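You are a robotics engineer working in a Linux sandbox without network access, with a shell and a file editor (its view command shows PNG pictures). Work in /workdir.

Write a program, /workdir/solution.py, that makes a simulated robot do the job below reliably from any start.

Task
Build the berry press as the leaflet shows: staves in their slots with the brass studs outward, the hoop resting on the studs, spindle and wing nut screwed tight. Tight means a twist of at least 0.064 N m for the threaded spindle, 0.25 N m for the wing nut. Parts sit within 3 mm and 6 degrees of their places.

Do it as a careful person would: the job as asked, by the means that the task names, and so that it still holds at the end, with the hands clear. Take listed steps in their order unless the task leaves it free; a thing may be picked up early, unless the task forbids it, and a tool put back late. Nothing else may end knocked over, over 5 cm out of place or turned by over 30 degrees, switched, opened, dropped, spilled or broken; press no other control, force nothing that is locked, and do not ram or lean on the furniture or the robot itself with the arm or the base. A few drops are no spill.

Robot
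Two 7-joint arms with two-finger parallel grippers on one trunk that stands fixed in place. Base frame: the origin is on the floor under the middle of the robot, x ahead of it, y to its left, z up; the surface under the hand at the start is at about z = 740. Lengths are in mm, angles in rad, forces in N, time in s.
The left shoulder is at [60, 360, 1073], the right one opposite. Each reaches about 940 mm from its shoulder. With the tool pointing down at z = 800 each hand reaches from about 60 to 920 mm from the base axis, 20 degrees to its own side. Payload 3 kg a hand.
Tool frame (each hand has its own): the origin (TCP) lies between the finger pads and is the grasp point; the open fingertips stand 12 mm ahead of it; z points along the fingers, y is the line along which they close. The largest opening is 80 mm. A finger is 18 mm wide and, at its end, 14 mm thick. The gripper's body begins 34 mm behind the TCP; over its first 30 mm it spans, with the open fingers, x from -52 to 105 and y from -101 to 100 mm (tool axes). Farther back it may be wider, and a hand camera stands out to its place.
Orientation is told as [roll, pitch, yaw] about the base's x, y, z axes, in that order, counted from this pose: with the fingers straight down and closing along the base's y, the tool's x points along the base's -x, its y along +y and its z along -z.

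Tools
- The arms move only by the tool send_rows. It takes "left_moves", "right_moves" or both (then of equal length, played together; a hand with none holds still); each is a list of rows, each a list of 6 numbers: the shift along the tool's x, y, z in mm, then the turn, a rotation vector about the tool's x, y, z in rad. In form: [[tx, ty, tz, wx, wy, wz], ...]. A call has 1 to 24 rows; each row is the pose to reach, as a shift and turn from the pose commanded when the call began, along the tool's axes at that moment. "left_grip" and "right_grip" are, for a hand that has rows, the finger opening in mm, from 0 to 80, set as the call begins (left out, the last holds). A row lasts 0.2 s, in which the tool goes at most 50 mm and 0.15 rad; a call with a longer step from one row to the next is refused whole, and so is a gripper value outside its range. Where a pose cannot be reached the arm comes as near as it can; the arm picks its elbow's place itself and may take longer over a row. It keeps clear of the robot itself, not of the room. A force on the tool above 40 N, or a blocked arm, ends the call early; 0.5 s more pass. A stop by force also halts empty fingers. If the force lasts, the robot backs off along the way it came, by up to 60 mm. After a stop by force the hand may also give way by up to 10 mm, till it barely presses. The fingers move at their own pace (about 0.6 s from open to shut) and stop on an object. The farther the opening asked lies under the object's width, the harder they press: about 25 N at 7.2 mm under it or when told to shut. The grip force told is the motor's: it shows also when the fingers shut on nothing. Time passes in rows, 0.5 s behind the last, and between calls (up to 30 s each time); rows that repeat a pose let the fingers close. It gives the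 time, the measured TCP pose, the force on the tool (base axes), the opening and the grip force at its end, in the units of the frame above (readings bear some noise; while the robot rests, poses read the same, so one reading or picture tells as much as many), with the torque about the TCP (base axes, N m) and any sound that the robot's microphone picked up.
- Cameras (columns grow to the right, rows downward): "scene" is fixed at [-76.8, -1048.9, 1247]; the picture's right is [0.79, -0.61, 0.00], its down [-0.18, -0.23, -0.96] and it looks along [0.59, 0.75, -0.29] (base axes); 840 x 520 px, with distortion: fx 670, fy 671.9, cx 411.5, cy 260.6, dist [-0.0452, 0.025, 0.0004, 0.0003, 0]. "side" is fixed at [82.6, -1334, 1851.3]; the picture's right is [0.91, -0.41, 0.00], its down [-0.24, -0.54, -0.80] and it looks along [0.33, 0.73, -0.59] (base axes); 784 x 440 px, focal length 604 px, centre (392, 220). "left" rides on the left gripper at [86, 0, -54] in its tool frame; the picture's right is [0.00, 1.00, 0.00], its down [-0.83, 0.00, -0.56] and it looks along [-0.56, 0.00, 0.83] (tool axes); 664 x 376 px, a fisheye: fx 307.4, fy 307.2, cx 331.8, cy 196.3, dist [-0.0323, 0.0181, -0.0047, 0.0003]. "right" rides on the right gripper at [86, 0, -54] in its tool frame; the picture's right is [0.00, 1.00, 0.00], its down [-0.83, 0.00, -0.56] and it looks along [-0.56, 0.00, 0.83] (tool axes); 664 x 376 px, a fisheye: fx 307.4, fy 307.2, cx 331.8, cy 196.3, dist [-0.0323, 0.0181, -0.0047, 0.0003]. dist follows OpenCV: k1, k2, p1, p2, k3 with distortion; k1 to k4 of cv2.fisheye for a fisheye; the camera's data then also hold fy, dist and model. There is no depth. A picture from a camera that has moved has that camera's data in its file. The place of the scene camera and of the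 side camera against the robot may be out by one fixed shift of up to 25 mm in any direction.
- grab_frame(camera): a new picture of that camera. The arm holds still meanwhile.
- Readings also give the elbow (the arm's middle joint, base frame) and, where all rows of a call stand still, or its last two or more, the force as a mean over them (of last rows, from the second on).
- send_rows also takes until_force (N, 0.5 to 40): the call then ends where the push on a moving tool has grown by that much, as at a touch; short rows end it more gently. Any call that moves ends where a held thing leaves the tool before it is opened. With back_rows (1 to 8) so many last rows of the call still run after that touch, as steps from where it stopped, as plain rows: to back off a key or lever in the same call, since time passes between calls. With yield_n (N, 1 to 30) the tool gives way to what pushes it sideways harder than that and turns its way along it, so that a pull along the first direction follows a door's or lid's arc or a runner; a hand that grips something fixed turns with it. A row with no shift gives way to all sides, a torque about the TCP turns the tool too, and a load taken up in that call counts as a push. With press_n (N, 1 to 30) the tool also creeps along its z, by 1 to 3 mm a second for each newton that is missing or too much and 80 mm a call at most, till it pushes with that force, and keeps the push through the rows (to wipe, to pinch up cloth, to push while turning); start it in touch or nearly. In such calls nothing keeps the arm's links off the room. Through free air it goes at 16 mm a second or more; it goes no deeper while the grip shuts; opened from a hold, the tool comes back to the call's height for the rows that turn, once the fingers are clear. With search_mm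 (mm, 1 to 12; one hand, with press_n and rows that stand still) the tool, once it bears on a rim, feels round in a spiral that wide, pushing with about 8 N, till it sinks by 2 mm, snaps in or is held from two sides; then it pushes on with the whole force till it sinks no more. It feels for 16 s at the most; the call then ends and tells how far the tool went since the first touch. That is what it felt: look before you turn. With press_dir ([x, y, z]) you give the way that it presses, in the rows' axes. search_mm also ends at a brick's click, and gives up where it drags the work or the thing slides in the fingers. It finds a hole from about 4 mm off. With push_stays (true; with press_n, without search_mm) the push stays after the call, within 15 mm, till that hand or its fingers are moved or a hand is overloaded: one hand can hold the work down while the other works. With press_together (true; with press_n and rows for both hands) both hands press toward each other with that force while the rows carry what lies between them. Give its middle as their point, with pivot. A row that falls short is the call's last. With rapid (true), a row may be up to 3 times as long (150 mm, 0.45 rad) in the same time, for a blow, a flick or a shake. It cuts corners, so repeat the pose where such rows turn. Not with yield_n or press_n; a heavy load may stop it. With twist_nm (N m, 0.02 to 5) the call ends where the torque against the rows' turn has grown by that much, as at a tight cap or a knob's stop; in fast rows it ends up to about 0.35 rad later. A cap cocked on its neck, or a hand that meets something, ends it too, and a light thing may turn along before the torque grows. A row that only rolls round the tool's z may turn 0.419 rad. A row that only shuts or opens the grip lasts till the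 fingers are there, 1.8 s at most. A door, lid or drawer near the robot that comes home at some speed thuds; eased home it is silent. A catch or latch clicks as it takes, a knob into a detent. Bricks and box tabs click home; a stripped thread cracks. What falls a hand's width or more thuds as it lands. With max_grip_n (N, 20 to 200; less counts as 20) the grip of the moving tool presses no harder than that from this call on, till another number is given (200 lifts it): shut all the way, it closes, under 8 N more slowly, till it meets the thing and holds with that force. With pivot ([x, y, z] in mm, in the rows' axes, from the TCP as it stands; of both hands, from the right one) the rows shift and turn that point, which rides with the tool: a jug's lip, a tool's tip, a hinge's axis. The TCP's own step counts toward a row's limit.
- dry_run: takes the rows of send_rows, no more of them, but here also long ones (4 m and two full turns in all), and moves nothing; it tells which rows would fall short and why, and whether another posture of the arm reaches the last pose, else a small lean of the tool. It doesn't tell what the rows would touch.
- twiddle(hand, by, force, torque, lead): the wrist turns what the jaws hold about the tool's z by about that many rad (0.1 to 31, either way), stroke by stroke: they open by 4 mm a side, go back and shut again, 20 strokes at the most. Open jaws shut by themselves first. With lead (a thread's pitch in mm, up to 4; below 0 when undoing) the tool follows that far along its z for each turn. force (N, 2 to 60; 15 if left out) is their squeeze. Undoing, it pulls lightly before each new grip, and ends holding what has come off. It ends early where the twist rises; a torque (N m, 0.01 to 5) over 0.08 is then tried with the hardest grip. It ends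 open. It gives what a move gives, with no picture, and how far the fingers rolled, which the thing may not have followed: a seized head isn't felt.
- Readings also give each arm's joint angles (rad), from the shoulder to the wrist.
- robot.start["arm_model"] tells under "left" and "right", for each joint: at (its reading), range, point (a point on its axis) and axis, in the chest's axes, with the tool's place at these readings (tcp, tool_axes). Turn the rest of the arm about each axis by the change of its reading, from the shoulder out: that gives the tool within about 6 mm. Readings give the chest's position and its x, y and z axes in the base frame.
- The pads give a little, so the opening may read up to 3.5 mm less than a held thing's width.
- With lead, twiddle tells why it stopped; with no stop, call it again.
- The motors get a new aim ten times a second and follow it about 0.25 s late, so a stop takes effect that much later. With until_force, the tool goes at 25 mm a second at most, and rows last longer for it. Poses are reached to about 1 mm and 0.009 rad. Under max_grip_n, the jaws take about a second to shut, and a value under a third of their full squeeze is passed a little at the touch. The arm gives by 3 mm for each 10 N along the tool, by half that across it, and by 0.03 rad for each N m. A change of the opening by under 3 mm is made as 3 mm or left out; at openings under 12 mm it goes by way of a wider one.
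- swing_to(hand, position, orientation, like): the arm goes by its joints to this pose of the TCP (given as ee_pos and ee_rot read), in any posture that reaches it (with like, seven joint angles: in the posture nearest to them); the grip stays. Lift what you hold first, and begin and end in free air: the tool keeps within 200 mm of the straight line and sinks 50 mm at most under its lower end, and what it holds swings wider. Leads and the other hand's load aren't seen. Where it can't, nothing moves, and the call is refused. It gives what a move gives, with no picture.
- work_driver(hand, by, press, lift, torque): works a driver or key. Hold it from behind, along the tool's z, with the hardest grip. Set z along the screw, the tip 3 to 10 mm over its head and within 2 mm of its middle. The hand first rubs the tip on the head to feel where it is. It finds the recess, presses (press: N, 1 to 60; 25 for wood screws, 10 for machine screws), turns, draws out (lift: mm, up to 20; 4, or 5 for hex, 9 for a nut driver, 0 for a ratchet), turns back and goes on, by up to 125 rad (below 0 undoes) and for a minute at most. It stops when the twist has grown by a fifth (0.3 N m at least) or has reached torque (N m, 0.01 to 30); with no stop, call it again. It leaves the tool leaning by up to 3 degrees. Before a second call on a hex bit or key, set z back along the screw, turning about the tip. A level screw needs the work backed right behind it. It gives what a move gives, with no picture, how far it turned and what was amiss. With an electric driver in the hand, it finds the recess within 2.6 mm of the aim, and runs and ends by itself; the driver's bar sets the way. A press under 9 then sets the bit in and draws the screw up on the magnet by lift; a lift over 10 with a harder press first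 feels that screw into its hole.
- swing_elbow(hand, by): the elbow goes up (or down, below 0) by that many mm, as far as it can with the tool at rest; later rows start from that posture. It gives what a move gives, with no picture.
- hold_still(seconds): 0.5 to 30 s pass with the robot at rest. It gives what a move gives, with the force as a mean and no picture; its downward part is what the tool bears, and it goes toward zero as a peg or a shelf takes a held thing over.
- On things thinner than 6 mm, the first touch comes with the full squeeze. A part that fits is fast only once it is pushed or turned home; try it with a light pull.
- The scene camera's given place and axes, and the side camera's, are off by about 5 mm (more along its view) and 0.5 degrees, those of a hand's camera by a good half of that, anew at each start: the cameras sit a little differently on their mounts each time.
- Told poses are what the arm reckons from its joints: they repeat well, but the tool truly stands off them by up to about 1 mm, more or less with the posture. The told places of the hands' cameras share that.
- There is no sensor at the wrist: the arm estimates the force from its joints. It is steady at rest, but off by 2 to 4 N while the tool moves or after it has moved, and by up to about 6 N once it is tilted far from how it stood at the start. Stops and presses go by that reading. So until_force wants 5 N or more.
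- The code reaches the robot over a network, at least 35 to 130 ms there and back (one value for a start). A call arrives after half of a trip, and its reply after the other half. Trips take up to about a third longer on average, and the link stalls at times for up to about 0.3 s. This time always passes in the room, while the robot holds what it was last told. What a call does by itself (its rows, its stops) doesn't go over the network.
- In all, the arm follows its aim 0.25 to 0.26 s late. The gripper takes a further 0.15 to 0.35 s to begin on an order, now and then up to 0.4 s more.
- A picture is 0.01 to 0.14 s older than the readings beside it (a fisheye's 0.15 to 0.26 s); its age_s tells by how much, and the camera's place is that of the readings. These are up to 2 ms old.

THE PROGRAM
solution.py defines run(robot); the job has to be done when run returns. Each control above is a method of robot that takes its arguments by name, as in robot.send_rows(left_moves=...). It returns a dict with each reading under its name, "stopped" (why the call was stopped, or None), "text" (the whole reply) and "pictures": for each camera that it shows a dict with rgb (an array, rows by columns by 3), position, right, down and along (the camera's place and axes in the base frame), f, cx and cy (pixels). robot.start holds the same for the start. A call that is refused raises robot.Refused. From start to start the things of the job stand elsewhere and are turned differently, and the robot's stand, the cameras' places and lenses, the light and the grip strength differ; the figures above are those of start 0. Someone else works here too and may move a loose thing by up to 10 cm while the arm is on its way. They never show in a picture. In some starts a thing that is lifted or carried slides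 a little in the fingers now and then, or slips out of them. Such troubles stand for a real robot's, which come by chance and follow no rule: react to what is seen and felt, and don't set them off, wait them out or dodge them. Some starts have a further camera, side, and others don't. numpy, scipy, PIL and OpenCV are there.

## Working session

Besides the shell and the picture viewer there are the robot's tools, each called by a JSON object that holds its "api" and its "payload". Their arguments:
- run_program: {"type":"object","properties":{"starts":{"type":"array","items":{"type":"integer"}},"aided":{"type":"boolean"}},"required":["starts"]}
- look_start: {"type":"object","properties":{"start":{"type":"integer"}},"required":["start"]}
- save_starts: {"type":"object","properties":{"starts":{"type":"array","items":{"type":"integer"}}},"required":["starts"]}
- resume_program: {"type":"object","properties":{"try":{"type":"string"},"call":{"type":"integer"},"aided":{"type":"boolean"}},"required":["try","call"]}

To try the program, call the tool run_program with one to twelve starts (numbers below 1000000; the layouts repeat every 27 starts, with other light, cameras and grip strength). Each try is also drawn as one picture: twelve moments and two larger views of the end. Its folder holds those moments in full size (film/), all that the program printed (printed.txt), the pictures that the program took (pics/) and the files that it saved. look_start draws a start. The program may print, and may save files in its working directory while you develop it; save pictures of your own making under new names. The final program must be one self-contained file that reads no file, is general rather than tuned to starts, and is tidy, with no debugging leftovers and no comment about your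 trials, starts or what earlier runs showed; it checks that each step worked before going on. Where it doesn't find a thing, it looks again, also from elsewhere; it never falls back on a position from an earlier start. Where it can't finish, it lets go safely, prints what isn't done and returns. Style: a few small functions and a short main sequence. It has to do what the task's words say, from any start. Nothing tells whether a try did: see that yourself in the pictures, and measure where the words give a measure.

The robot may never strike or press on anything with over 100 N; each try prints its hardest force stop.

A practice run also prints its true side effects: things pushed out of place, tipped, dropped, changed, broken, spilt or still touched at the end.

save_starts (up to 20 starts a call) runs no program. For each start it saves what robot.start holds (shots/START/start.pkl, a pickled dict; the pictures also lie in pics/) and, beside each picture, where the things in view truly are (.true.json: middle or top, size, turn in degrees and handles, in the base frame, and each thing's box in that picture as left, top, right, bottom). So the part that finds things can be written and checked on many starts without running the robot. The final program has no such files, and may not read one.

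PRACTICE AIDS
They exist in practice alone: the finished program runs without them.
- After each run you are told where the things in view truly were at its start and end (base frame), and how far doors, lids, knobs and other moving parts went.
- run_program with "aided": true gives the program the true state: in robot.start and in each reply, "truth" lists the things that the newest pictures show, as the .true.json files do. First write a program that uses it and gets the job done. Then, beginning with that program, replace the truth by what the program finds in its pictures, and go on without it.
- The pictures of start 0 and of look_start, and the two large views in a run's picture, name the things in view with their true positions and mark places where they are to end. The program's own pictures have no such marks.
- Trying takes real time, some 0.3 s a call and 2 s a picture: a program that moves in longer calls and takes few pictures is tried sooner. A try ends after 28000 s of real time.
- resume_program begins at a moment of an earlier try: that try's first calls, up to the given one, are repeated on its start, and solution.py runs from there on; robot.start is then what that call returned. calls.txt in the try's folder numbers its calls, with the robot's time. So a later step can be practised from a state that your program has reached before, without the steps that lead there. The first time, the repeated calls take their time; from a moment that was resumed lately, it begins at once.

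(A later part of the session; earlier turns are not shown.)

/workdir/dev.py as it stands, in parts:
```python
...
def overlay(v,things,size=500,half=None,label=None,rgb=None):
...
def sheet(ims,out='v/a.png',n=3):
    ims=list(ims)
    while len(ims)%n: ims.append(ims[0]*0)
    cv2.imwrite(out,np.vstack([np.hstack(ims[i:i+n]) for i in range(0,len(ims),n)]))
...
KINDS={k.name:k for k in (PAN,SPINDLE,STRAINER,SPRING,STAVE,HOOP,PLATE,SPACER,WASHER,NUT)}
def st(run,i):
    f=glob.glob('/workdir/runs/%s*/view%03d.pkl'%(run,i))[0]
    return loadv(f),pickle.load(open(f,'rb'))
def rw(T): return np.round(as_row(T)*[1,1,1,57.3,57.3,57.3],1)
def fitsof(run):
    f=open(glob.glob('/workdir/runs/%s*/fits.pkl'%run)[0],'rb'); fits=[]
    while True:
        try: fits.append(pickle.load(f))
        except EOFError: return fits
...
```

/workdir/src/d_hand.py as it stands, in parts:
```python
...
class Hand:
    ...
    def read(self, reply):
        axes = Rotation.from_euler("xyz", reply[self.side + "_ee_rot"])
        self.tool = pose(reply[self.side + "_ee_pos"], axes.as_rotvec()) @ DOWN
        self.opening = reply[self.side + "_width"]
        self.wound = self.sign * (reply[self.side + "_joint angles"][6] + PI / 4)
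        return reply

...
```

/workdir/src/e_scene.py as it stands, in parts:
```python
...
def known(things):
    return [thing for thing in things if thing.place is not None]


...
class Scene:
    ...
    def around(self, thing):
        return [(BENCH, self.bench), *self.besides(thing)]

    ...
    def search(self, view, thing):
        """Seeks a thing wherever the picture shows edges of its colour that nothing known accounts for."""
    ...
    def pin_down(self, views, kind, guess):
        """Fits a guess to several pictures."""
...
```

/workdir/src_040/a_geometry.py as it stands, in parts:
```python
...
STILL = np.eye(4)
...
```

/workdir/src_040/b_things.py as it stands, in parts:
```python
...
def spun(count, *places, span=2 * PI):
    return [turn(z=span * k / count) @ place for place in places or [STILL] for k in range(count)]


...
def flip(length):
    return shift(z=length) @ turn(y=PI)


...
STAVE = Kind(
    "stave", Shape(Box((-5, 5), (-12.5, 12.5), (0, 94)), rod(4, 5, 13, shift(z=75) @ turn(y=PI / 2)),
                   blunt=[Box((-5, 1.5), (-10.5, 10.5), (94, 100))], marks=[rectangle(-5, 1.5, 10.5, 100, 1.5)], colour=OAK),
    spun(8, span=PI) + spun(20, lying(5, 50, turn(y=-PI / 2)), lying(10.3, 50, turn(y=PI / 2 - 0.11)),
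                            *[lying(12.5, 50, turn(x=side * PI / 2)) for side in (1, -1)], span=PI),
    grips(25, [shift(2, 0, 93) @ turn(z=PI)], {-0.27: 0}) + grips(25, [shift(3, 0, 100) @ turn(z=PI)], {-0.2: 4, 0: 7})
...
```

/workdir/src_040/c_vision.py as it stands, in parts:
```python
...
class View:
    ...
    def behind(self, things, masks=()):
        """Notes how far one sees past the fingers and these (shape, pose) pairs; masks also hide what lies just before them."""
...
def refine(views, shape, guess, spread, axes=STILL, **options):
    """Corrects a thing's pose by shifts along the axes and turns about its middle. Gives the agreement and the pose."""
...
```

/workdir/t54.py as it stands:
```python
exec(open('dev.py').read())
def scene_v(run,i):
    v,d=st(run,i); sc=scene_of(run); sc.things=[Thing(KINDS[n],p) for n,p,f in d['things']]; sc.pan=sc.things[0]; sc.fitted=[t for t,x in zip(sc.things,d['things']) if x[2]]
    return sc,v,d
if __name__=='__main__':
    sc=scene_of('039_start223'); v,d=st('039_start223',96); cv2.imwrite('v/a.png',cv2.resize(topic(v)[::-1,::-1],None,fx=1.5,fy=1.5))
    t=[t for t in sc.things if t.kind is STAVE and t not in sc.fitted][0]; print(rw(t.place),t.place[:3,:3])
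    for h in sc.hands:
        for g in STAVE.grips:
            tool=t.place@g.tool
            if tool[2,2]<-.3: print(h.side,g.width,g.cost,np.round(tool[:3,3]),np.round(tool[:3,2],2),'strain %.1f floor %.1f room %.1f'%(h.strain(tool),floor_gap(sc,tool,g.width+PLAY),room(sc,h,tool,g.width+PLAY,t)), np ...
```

View /workdir/v/a.png

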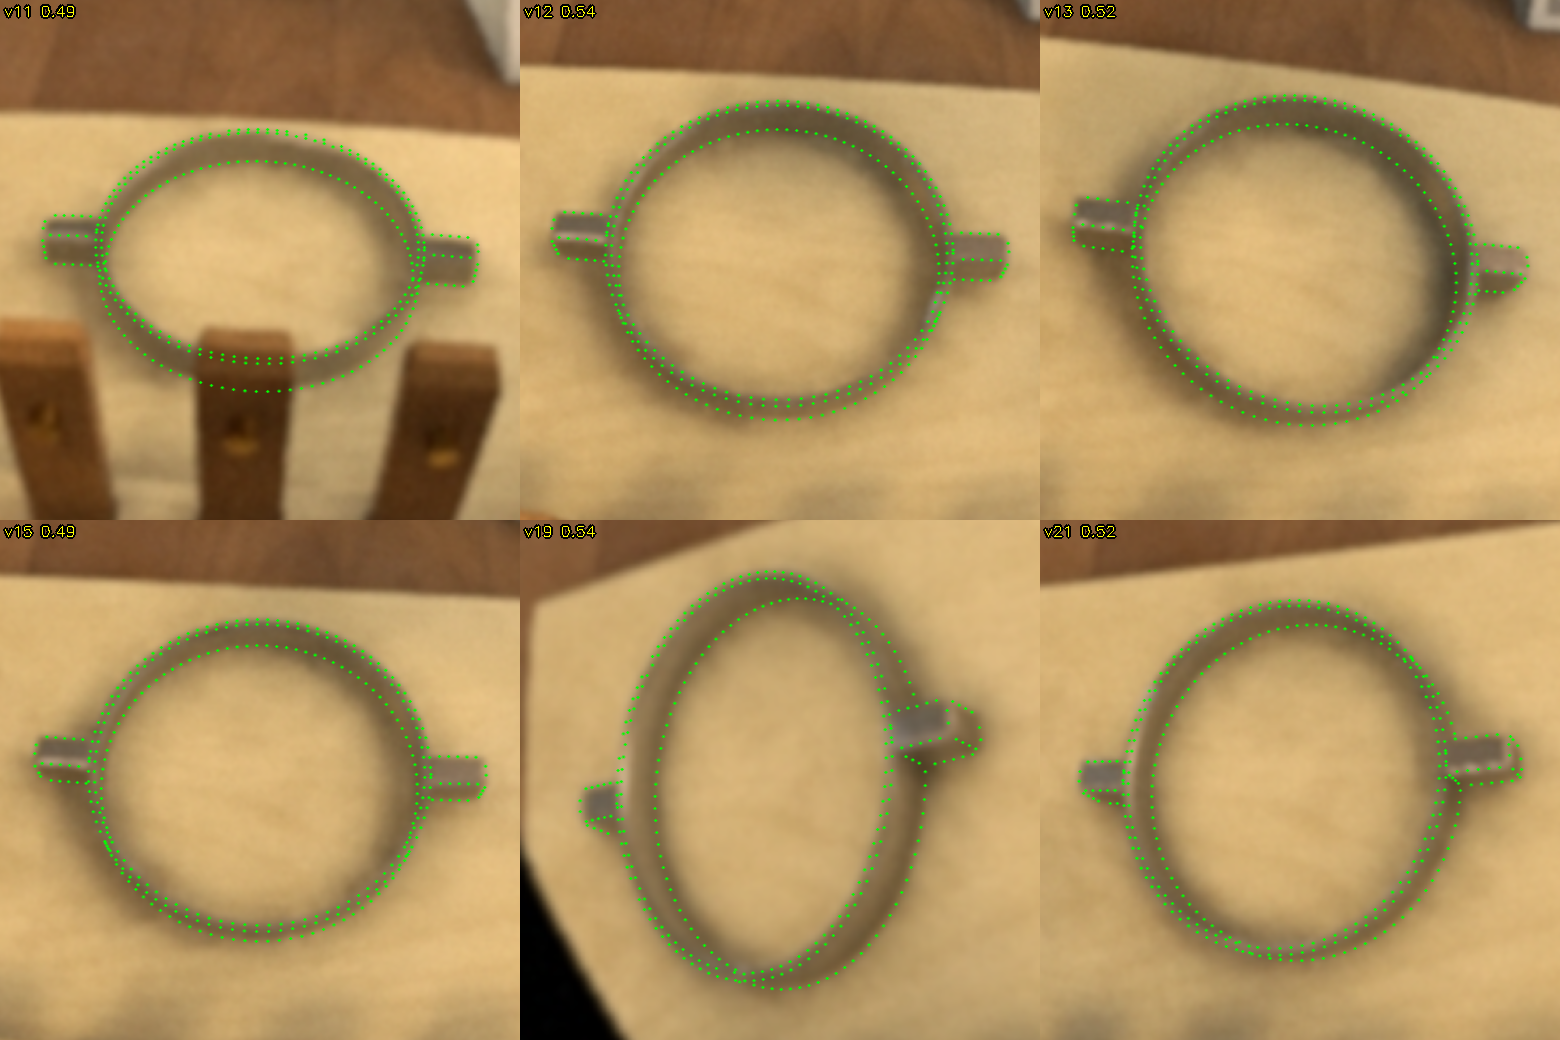

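```bash
cd /workdir; grep -h "INSPECT" runs/03[3-9]_*/log.txt runs/04*/log.txt | grep -c False; grep "INSPECT v[0-9]* False" runs/03[3-9]_*/log.txt runs/04*/log.txt | cut -c6-90 | head -30; cat > t69.py <<'E'
import glob,re,collections,numpy as np
# inspections that needed the second view
for f in sorted(glob.glob('runs/03[3-9]_*/log.txt')+glob.glob('runs/04*/log.txt')):
    last=0; part=None
    for l in open(f):
        if '===' in l: part=l.split('=== ')[1].split(' (')[0]
        m=re.search(r'(INSPECT|hold|follow) v(\d+)',l)
        if m:
            if m[1]=='INSPECT' and int(m[2])-last>1 and 'True' in l: print(f.split('/')[1],part,l.strip())
            last=int(m[2])
        if m:=re.search(r'CONFIRM v(\d+)',l): last=int(m[1])+2
E
python3 t69.py; grep "follow v[0-9]* .* False" runs/03[3-9]_*/log.txt runs/04*/log.txt | grep -v stave | cut -c6-110 | grep -v 040_start240
```

```text
7
034_start117/log.txt:[495 870s]   INSPECT v84 False 0.86/0.52
034_start124/log.txt:[361 703s]   INSPECT v60 False 0.87/0.34
034_start134/log.txt:[319 748s]   INSPECT v70 False 0.97/0.27
035_start137/log.txt:[660 1561s]   INSPECT v125 False 0.89/0.41
040_start217/log.txt:[497 884s]   INSPECT v89 False 0.84/0.52
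040_start231/log.txt:[151 243s]   INSPECT v32 False 0.97/0.79
040_start240/log.txt:[419 695s]   INSPECT v98 False 0.97/0.23
040_start231 spindle [194 304s]   INSPECT v40 True 0.98/0.71
034_start109/log.txt:[456 825s]   follow v72 pressure plate False 0.15/0.14 [ 704.6 -132.3  751.3] tilt 0
034_start109/log.txt:[460 829s]   follow v73 pressure plate False 0.16/0.18 [ 704.6 -132.3  751.3] tilt 0
034_start109/log.txt:[503 889s]   follow v81 spacer False 0.33/0.43 [ 519.1 -501.4  762.2] tilt 82 d [-0.
034_start109/log.txt:[511 900s]   follow v83 spacer False 0.28/0.27 [ 528.3 -508.8  760.5] tilt 60 d [-0.
034_start109/log.txt:[519 912s]   follow v85 spacer False 0.26/0.26 [ 528.6 -511.9  761.6] tilt 61 d [ 0.
034_start109/log.txt:[527 923s]   follow v87 spacer False 0.33/0.28 [ 528.8 -499.4  762.3] tilt 61 d [ 0.
034_start109/log.txt:[535 935s]   follow v89 spacer False 0.29/0.31 [ 528.  -511.3  762.2] tilt 61 d [ 0.
034_start109/log.txt:[543 946s]   follow v91 spacer False 0.31/0.30 [ 528.1 -508.6  762.5] tilt 61 d [ 0.
034_start109/log.txt:[551 957s]   follow v93 spacer False 0.30/0.30 [ 527.9 -496.5  763.1] tilt 61 d [ 0.
034_start109/log.txt:[559 969s]   follow v95 spacer False 0.29/0.31 [ 527.8 -496.5  762.7] tilt 61 d [ 0.
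034_start117/log.txt:[79 152s]   follow v18 spindle False 0.49 [ 848.1 -414.5  748.6] tilt 0 d [0. 0. 0. 
034_start121/log.txt:[127 324s]   follow v25 pan False 0.42 [626.5  53.4 739.7] tilt 0 d [ 0.  0.  0.  0.
034_start127/log.txt:[532 955s]   follow v90 wing nut False 0.50/0.56 [ 582.8 -322.5  742.7] tilt 95 d [-
034_start132/log.txt:[458 827s]   follow v76 pressure plate False 0.23/0.28 [ 624.3 -261.6  741.3] tilt 1
034_start132/log.txt:[462 833s]   follow v77 pressure plate False 0.37/0.35 [ 624.3 -261.6  741.3] tilt 1
034_start132/log.txt:[478 851s]   follow v81 pressure plate False 0.26/0.31 [ 622.  -268.8  746.3] tilt 1
034_start132/log.txt:[486 862s]   follow v83 pressure plate False 0.20/0.24 [ 620.2 -269.1  748.5] tilt 1
034_start134/log.txt:[131 284s]   follow v29 spindle False 0.18/0.12 [ 899.  -508.7  749.2] tilt 93 d [ 0
034_start134/log.txt:[173 405s]   follow v39 spindle False 0.20/0.34 [ 901.5 -508.7  748.5] tilt 93 d [ 0
034_start134/log.txt:[215 524s]   follow v49 spindle False 0.26/0.21 [ 901.6 -512.1  744.1] tilt 90 d [ 0
034_start134/log.txt:[276 692s]   follow v64 spindle False 0.49 [ 869.9 -506.1  746.5] tilt 1 d [0. 0. 0.
034_start134/log.txt:[323 751s]   follow v71 spindle False 0.41 [ 633.6 -118.2  770.5] tilt 0 d [ 0.  0. 
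035_start135/log.txt:[706 1318s]   follow v126 wing nut False 0.12/0.21 [ 602.6 -303.7  748.9] tilt 0 d [
035_start135/log.txt:[710 1324s]   follow v127 wing nut False 0.27/0.33 [ 602.6 -303.7  748.9] tilt 0 d [
035_start146/log.txt:[89 170s]   follow v19 spindle False 0.23 [ 842.9 -416.5  749.7] tilt 0 d [0. 0. 0. 
035_start146/log.txt:[93 176s]   follow v20 spindle False 0.37 [ 668.  -106.1  863.9] tilt 0 d [ 0.  0.  
035_start146/log.txt:[126 282s]   follow v28 spindle False 0.47/0.54 [986.1  97.  745.7] tilt 90 d [ 0. -
035_start146/log.txt:[147 336s]   follow v34 spindle False 0.47/0.46 [992.8 100.4 745.4] tilt 89 d [ 0.  
035_start151/log.txt:[146 368s]   follow v27 spring False 0.04 [ 909.9 -303.5  752.2] tilt 90 d [ 0.  0. 
035_start151/log.txt:[149 371s]   follow v28 spring False 0.06 [ 909.6 -303.5 1016.8] tilt 90 d [ 0. -0. 
036_start200/log.txt:[214 454s]   follow v42 spring False 0.37 [ 676.  -521.9  742.1] tilt 29 d [ 0.  0. 
036_start200/log.txt:[218 462s]   follow v43 spring False 0.40 [ 676.  -521.9  742.1] tilt 29 d [ 0.  0. 
037_start209/log.txt:[492 750s]   follow v97 wing nut False 0.05/0.05 [ 618.9 -158.6  749.5] tilt 0 d [ 0
037_start211/log.txt:[420 516s]   follow v89 washer False 0.36/0.42 [ 659.5 -411.8  762.5] tilt 7 d [ 0. 
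037_start211/log.txt:[424 520s]   follow v90 wing nut False 0.20/0.16 [ 718.4 -453.1  747.5] tilt 0 d [-0
040_start221/log.txt:[102 189s]   follow v22 spindle False 0.39 [ 884.3 -471.3  752.4] tilt 11 d [ 0.  0.
040_start229/log.txt:[437 763s]   follow v78 wing nut False 0.42/0.46 [ 575.7 -311.1  749.7] tilt 88 d [ 
040_start231/log.txt:[239 469s]   follow v47 strainer disc False 0.04/0.05 [ 897.2 -204.3  747.2] tilt 12
040_start233/log.txt:[537 937s]   follow v100 hoop False 0.09/0.11 [830.1 224.2 748.7] tilt 0 d [-0. -0. 
041_start231/log.txt:[214 495s]   follow v101 strainer disc False 0.07/0.08 [ 897.7 -203.8  745.9] tilt 1
043_start241/log.txt:[597 1120s]   follow v110 hoop False 0.50/0.51 [798.4 157.6 749.1] tilt 0 d [ 0.  0.
043_start244/log.txt:[268 514s]   follow v51 spring False 0.33 [ 628.2 -252.2  749.5] tilt 0 d [ 0.  0.  
043_start244/log.txt:[284 531s]   follow v55 spring False 0.23 [ 635.5 -254.9  749.2] tilt 0 d [0. 0. 0. 
043_start244/log.txt:[300 548s]   follow v59 spring False 0.30 [ 635.9 -255.4  748.9] tilt 0 d [ 0.  0.  
043_start244/log.txt:[316 565s]   follow v63 spring False 0.18 [ 636.1 -255.1  749.3] tilt 0 d [-0.  0.  
043_start244/log.txt:[332 582s]   follow v67 spring False 0.30 [ 637.2 -254.5  748.6] tilt 0 d [-0.  0.  
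043_start244/log.txt:[348 600s]   follow v71 spring False 0.21 [ 635.6 -254.9  749.6] tilt 0 d [ 0. -0.  
043_start244/log.txt:[364 620s]   follow v75 spring False 0.21 [ 640.2 -253.2  749.2] tilt 0 d [-0.  0.  
043_start244/log.txt:[380 641s]   follow v79 spring False 0.20 [ 635.7 -250.3  749.2] tilt 0 d [ 0.  0.  
043_start245/log.txt:[226 466s]   follow v43 pressure plate False 0.04/0.08 [ 725.6 -184.4  749.3] tilt 0
043_start247/log.txt:[213 459s]   follow v40 pressure plate False 0.07/0.07 [ 743.3 -132.4  750.3] tilt 0
```

```bash
cd /workdir; awk '/=== spring/,/=== pressure/' runs/043_start244/log.txt | cut -c1-170 | head -50; cat > t70.py <<'E'
exec(open('dev.py').read())
run=sys.argv[1]; F=fitsof(run); ims=[]
for i in map(int,sys.argv[2:]):
    v,d=st(run,i); fs=[f for f in F if f[0]==i]
    fs=[max(fs,key=lambda f:f[3])] if fs else []
    ims.append(overlay(v.behind([]),[(KINDS[f[1]].shape,f[2]) for f in fs],size=480,half=120,label='v%d %s'%(i,[(f[1],round(f[3],2)) for f in fs])))
sheet(ims)
E
python3 t70.py 043_start244 51 52 55 59 63 83
```

```text
[185 421s] === spring (cpu 71 wall 701)
[185 421s] plan spring right cost 0.1 at [ 622. -240.  749.] lean 0.00>0.00 wound 0.7>0.2
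[189 426s]   follow v36 spring True 0.69 [ 621.7 -240.5  749.3] tilt 0 d [-0.2 -0.  -0.1  0.   0.   3.4]
[192 431s]   took, opening 22.3 off [ 0.   0.  -0.2  0.   0.   0. ]
[193 432s]   FORCED DROP spring [-1. -1. 50.]
[195 435s]   lowered True height 4.9
[196 436s]   LOST
[208 449s]   CONFIRM v37 spring True 0.59 0.80 [ 621. -241.  778.] axis [0. 0. 1.] from [ 622. -241.  777.]
[212 453s]   follow v40 washer True 0.67/0.68 [ 629.2 -312.9  758.8] tilt 0 d [ 1.5 -0.6 -3.5  2.6 -6.2 -0. ]
[212 453s]   follow v40 spring True 0.80 [ 621.  -241.   749.5] tilt 0 d [ 0.   0.  -0.6  0.   0.   3.5]
[212 453s] plan spring right cost 0.1 at [ 621. -241.  749.] lean 0.00>0.00 wound -0.6>0.2
[216 458s]   follow v41 spring True 0.78 [ 621.2 -240.8  750.1] tilt 0 d [0.3 0.2 0.6 0.  0.  6.9]
[219 462s]   took, opening 22.8 off [-0.2  0.  -0.1 -0.  -0.2  0. ]
[220 463s]   FORCED DROP spring [-1. -1. 62.]
[222 466s]   lowered True height 17.9
[223 468s]   LOST
[235 478s]   CONFIRM v42 spring True 0.60 0.80 [ 619. -241.  779.] axis [0. 0. 1.] from [ 621. -241.  778.]
[239 483s]   follow v45 washer True 0.70/0.71 [ 629.5 -313.2  758.7] tilt 0 d [ 0.3 -0.3 -0.   0.  -0.  -0. ]
[239 483s]   follow v45 spring True 0.77 [ 619.9 -241.6  749.5] tilt 0 d [ 0.3 -0.3 -1.1  0.   0.   3.4]
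[239 483s] plan spring right cost 0.1 at [ 620. -242.  749.] lean 0.00>0.00 wound -0.8>0.2
[243 488s]   follow v46 spring True 0.79 [ 619.9 -240.9  750.2] tilt 0 d [0.2 0.7 0.8 0.  0.  6.9]
[246 492s]   took, opening 22.3 off [-0.2  0.   0.3  0.   0.1  0. ]
[247 493s]   ! send r the held thing left the tool [619.0, -240.9, 904.9] [0.8, -3.2, -0.6] 0.0  
[247 493s]   lowered True height 65.8
[248 494s]   LOST
[260 505s]   CONFIRM v47 spring True 0.36 0.40 [ 630. -248.  778.] axis [0. 0. 1.] from [ 620. -241.  778.]
[264 510s]   follow v50 washer True 0.63/0.65 [ 629.2 -312.9  758.7] tilt 0 d [-0.3  0.2 -0.   0.  -0.  -0. ]
[264 510s]   follow v50 spring True 0.46 [ 628.2 -252.2  749.5] tilt 0 d [-3.  -3.5 -0.   0.   0.  -6.9]
[264 510s] plan spring right cost 0.1 at [ 628. -252.  750.] lean 0.00>0.00 wound -0.8>0.2
[268 514s]   follow v51 spring False 0.33 [ 628.2 -252.2  749.5] tilt 0 d [ 0.  0.  0.  0.  0. -0.]
[280 526s]   CONFIRM v52 spring True 0.35 0.39 [ 635. -255.  777.] axis [0. 0. 1.] from [ 628. -252.  778.]
[280 526s] plan spring right cost 0.1 at [ 635. -255.  749.] lean 0.00>0.00 wound -0.4>0.2
[284 531s]   follow v55 spring False 0.23 [ 635.5 -254.9  749.2] tilt 0 d [0. 0. 0. 0. 0. 0.]
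[296 543s]   CONFIRM v56 spring True 0.36 0.41 [ 636. -255.  777.] axis [0. 0. 1.] from [ 635. -255.  777.]
[296 543s] plan spring right cost 0.1 at [ 636. -255.  749.] lean 0.00>0.00 wound -0.8>0.2
[300 548s]   follow v59 spring False 0.30 [ 635.9 -255.4  748.9] tilt 0 d [ 0.  0.  0.  0.  0. -0.]
[312 559s]   CONFIRM v60 spring True 0.35 0.39 [ 636. -255.  777.] axis [0. 0. 1.] from [ 636. -255.  777.]
[312 559s] plan spring right cost 0.2 at [ 636. -255.  749.] lean 0.00>0.00 wound -0.0>0.2
[316 565s]   follow v63 spring False 0.18 [ 636.1 -255.1  749.3] tilt 0 d [-0.  0.  0.  0.  0. -0.]
[328 577s]   CONFIRM v64 spring True 0.38 0.36 [ 637. -254.  777.] axis [0. 0. 1.] from [ 636. -255.  777.]
[328 577s] plan spring right cost 0.2 at [ 637. -254.  749.] lean 0.00>0.00 wound -1.1>0.2
[332 582s]   follow v67 spring False 0.30 [ 637.2 -254.5  748.6] tilt 0 d [-0.  0.  0.  0.  0.  0.]
[344 594s]   CONFIRM v68 spring True 0.36 0.43 [ 636. -255.  778.] axis [0. 0. 1.] from [ 637. -254.  777.]
[344 594s] plan spring right cost 0.3 at [ 636. -255.  750.] lean 0.00>0.00 wound 0.4>0.2
[348 600s]   follow v71 spring False 0.21 [ 635.6 -254.9  749.6] tilt 0 d [ 0. -0.  0.  0.  0. -0.]
[360 613s]   CONFIRM v72 spring True 0.37 0.38 [ 640. -253.  777.] axis [0. 0. 1.] from [ 636. -255.  778.]
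[360 613s] plan spring right cost 0.3 at [ 640. -253.  749.] lean 0.00>0.00 wound 0.7>0.2
[364 620s]   follow v75 spring False 0.21 [ 640.2 -253.2  749.2] tilt 0 d [-0.  0.  0.  0.  0. -0.]
[376 633s]   CONFIRM v76 spring True 0.38 0.42 [ 636. -250.  777.] axis [0. 0. 1.] from [ 640. -253.  777.]
[376 633s] plan spring right cost 0.5 at [ 636. -250.  749.] lean 0.00>0.00 wound 1.1>0.2
```

View /workdir/v/a.png

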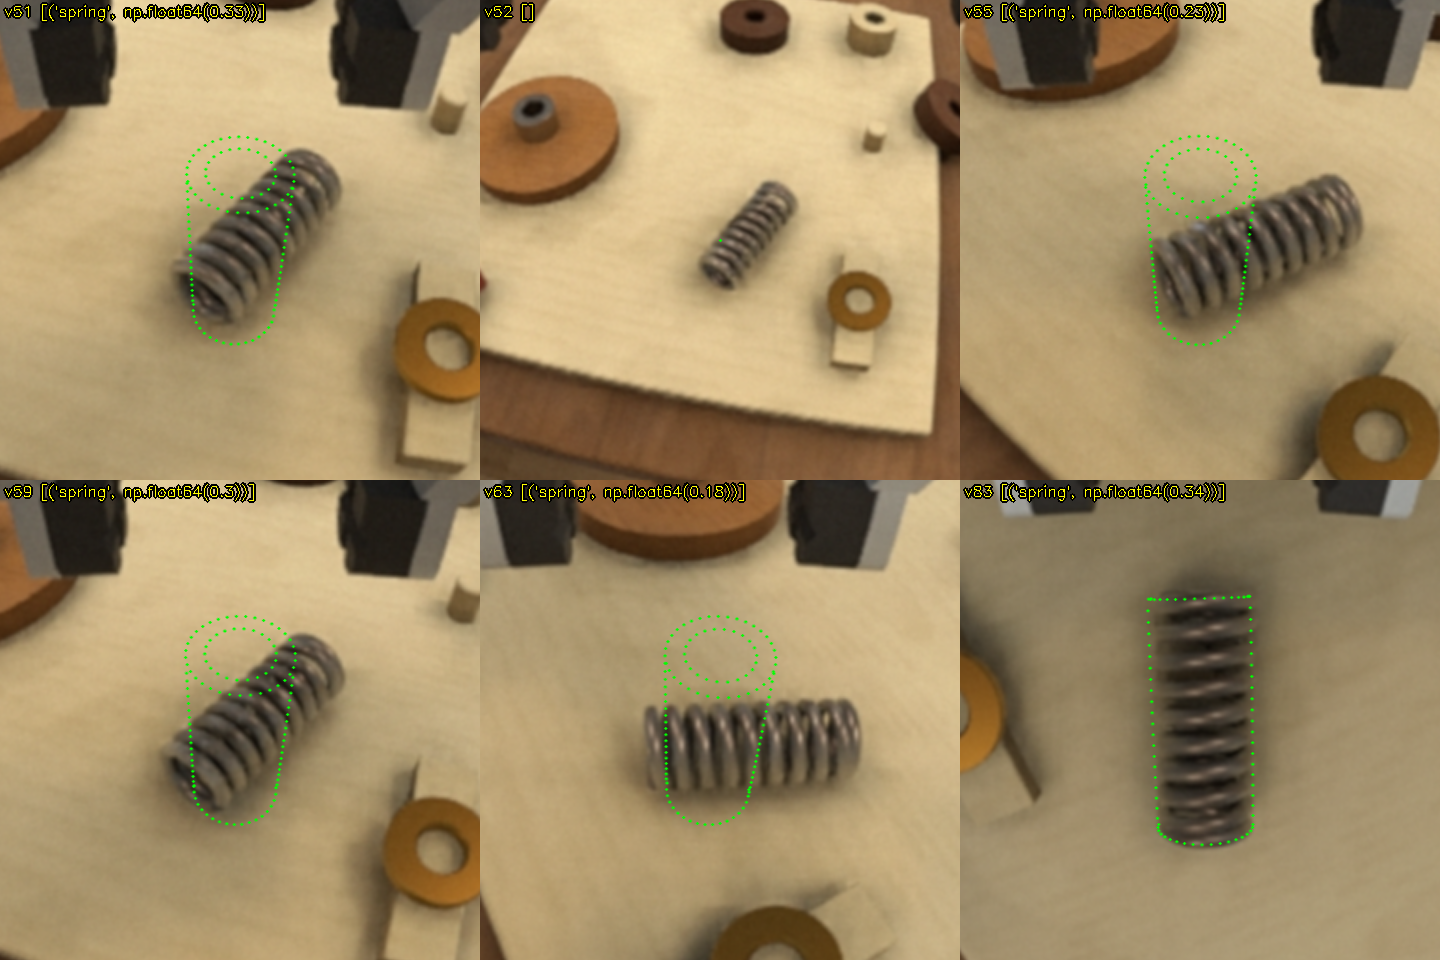

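```bash
cd /workdir; cat > t71.py <<'E'
from t54 import *
ims=[]
run='043_start223'; P=[f for f in fitsof(run) if f[0]==93][-1][2]
sc,v,d=scene_v(run,93); t=[t for t in sc.things if t.kind is STAVE and t.place is not None and norm((t.place-P)[:2,3])<15][0]
print(rw(t.place),rw(P),[ (x['centre'],x['yaw']) for x in d['truth'] if 'stave' in x['name'] and x['centre'][1]>340])
ims.append(overlay(v.behind(sc.around(t)),[(STAVE.shape,P)],size=480,label='93'))
V=[st(run,i)[0].behind(sc.around(t)) for i in (94,95,96)]
s=sc.pin_down(V,STAVE,t.place); print(s[:2],rw(s.place))
for k,tw in enumerate(spun(2,STILL,flip(100))): print(k,sc.pin_down(V,STAVE,s.place@tw)[:2])
ims+=[overlay(v,[(STAVE.shape,s.place)],size=480,label='%.2f'%refine([v],STAVE.shape,s.place,(.01,)*3+(0,0,0))[0]) for v in V]
sc,v,d=scene_v('043_start246',91); t=[t for t in sc.things if t.kind is STAVE and t.place is None][0]
P=scene_v('043_start246',94)[0]; P=[t.place for t in known(P.things) if t.kind is STAVE and t.place[1,3]>370][0]
for i in (26,27): ims.append(overlay(st('043_start246',i)[0].behind([]),[(STAVE.shape,P)],size=480,label='246 v%d'%i))
sheet(ims)
E
python3 t71.py; grep -A12 "CONFIRM v91" runs/043_start246/log.txt | cut -c1-170 | head -20
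```

```text
[ 700.3  389.2  740.6    0.6    0.1 -120.9] [ 700.9  388.9  740.7    0.6    0.1 -121.3] [([699.0, 385.0, 790.0], -30.0)]
(np.float64(0.4779764291322826), np.float64(0.5992062688461661)) [ 699.9  388.5  741.     0.    -0.  -120.4]
0 (np.float64(0.47812730071047316), np.float64(0.5989952500765348))
1 (np.float64(0.39380764780399796), np.float64(0.45006381726601563))
2 (np.float64(0.4364258888280214), np.float64(0.511675888294688))
3 (np.float64(0.3929581337820485), np.float64(0.4847681928189001))
[486 1007s]   CONFIRM v91 stave True 0.59 0.75 [682. 438. 750.] axis [ 0.28  0.96 -0.04] from [686. 444. 745.]
[486 1007s]   search v90 stave 0.46 0.57 [551.7 267.5 742.5 -64.6  64.6  72.1]
[498 1034s]   CONFIRM v94 stave False 0.44 0.48 [532. 399. 739.] axis [ 0.26  0.76 -0.59] from [552. 318. 744.]
[507 1088s]   search v98 stave 0.45 0.50 [ 554.5 -497.3  744.1  -71.4   56.1   63.6]
[519 1110s]   OTHER WAY ROUND v99 0.48>0.49
[519 1110s]   CONFIRM v99 stave False 0.37 0.49 [ 530. -485.  738.] axis [ 0.28 -0.75 -0.6 ] from [ 554. -447.  745.]
[527 1160s]   search v103 stave 0.47 0.54 [ 545.1 -123.   749.6   82.    -6.3    5.6]
[539 1183s]   OTHER WAY ROUND v104 0.39>0.39
[539 1183s]   CONFIRM v104 stave False 0.46 0.49 [ 554. -161.  743.] axis [ 0.14  0.94 -0.32] from [ 548. -172.  757.]
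[543 1218s]   search v107 stave 0.37 0.47 [ 985.5 -183.9  738.5   -9.8   -3.1   90.6]
[555 1239s]   OTHER WAY ROUND v108 0.27>0.34
[555 1239s]   CONFIRM v108 stave False 0.40 0.40 [ 983. -136.  755.] axis [-0.15  0.99  0.04] from [ 978. -176.  788.]
[560 1277s]   search v111 stave 0.50 0.59 [552.6 272.9 758.7 -76.1  71.3  63. ]
```

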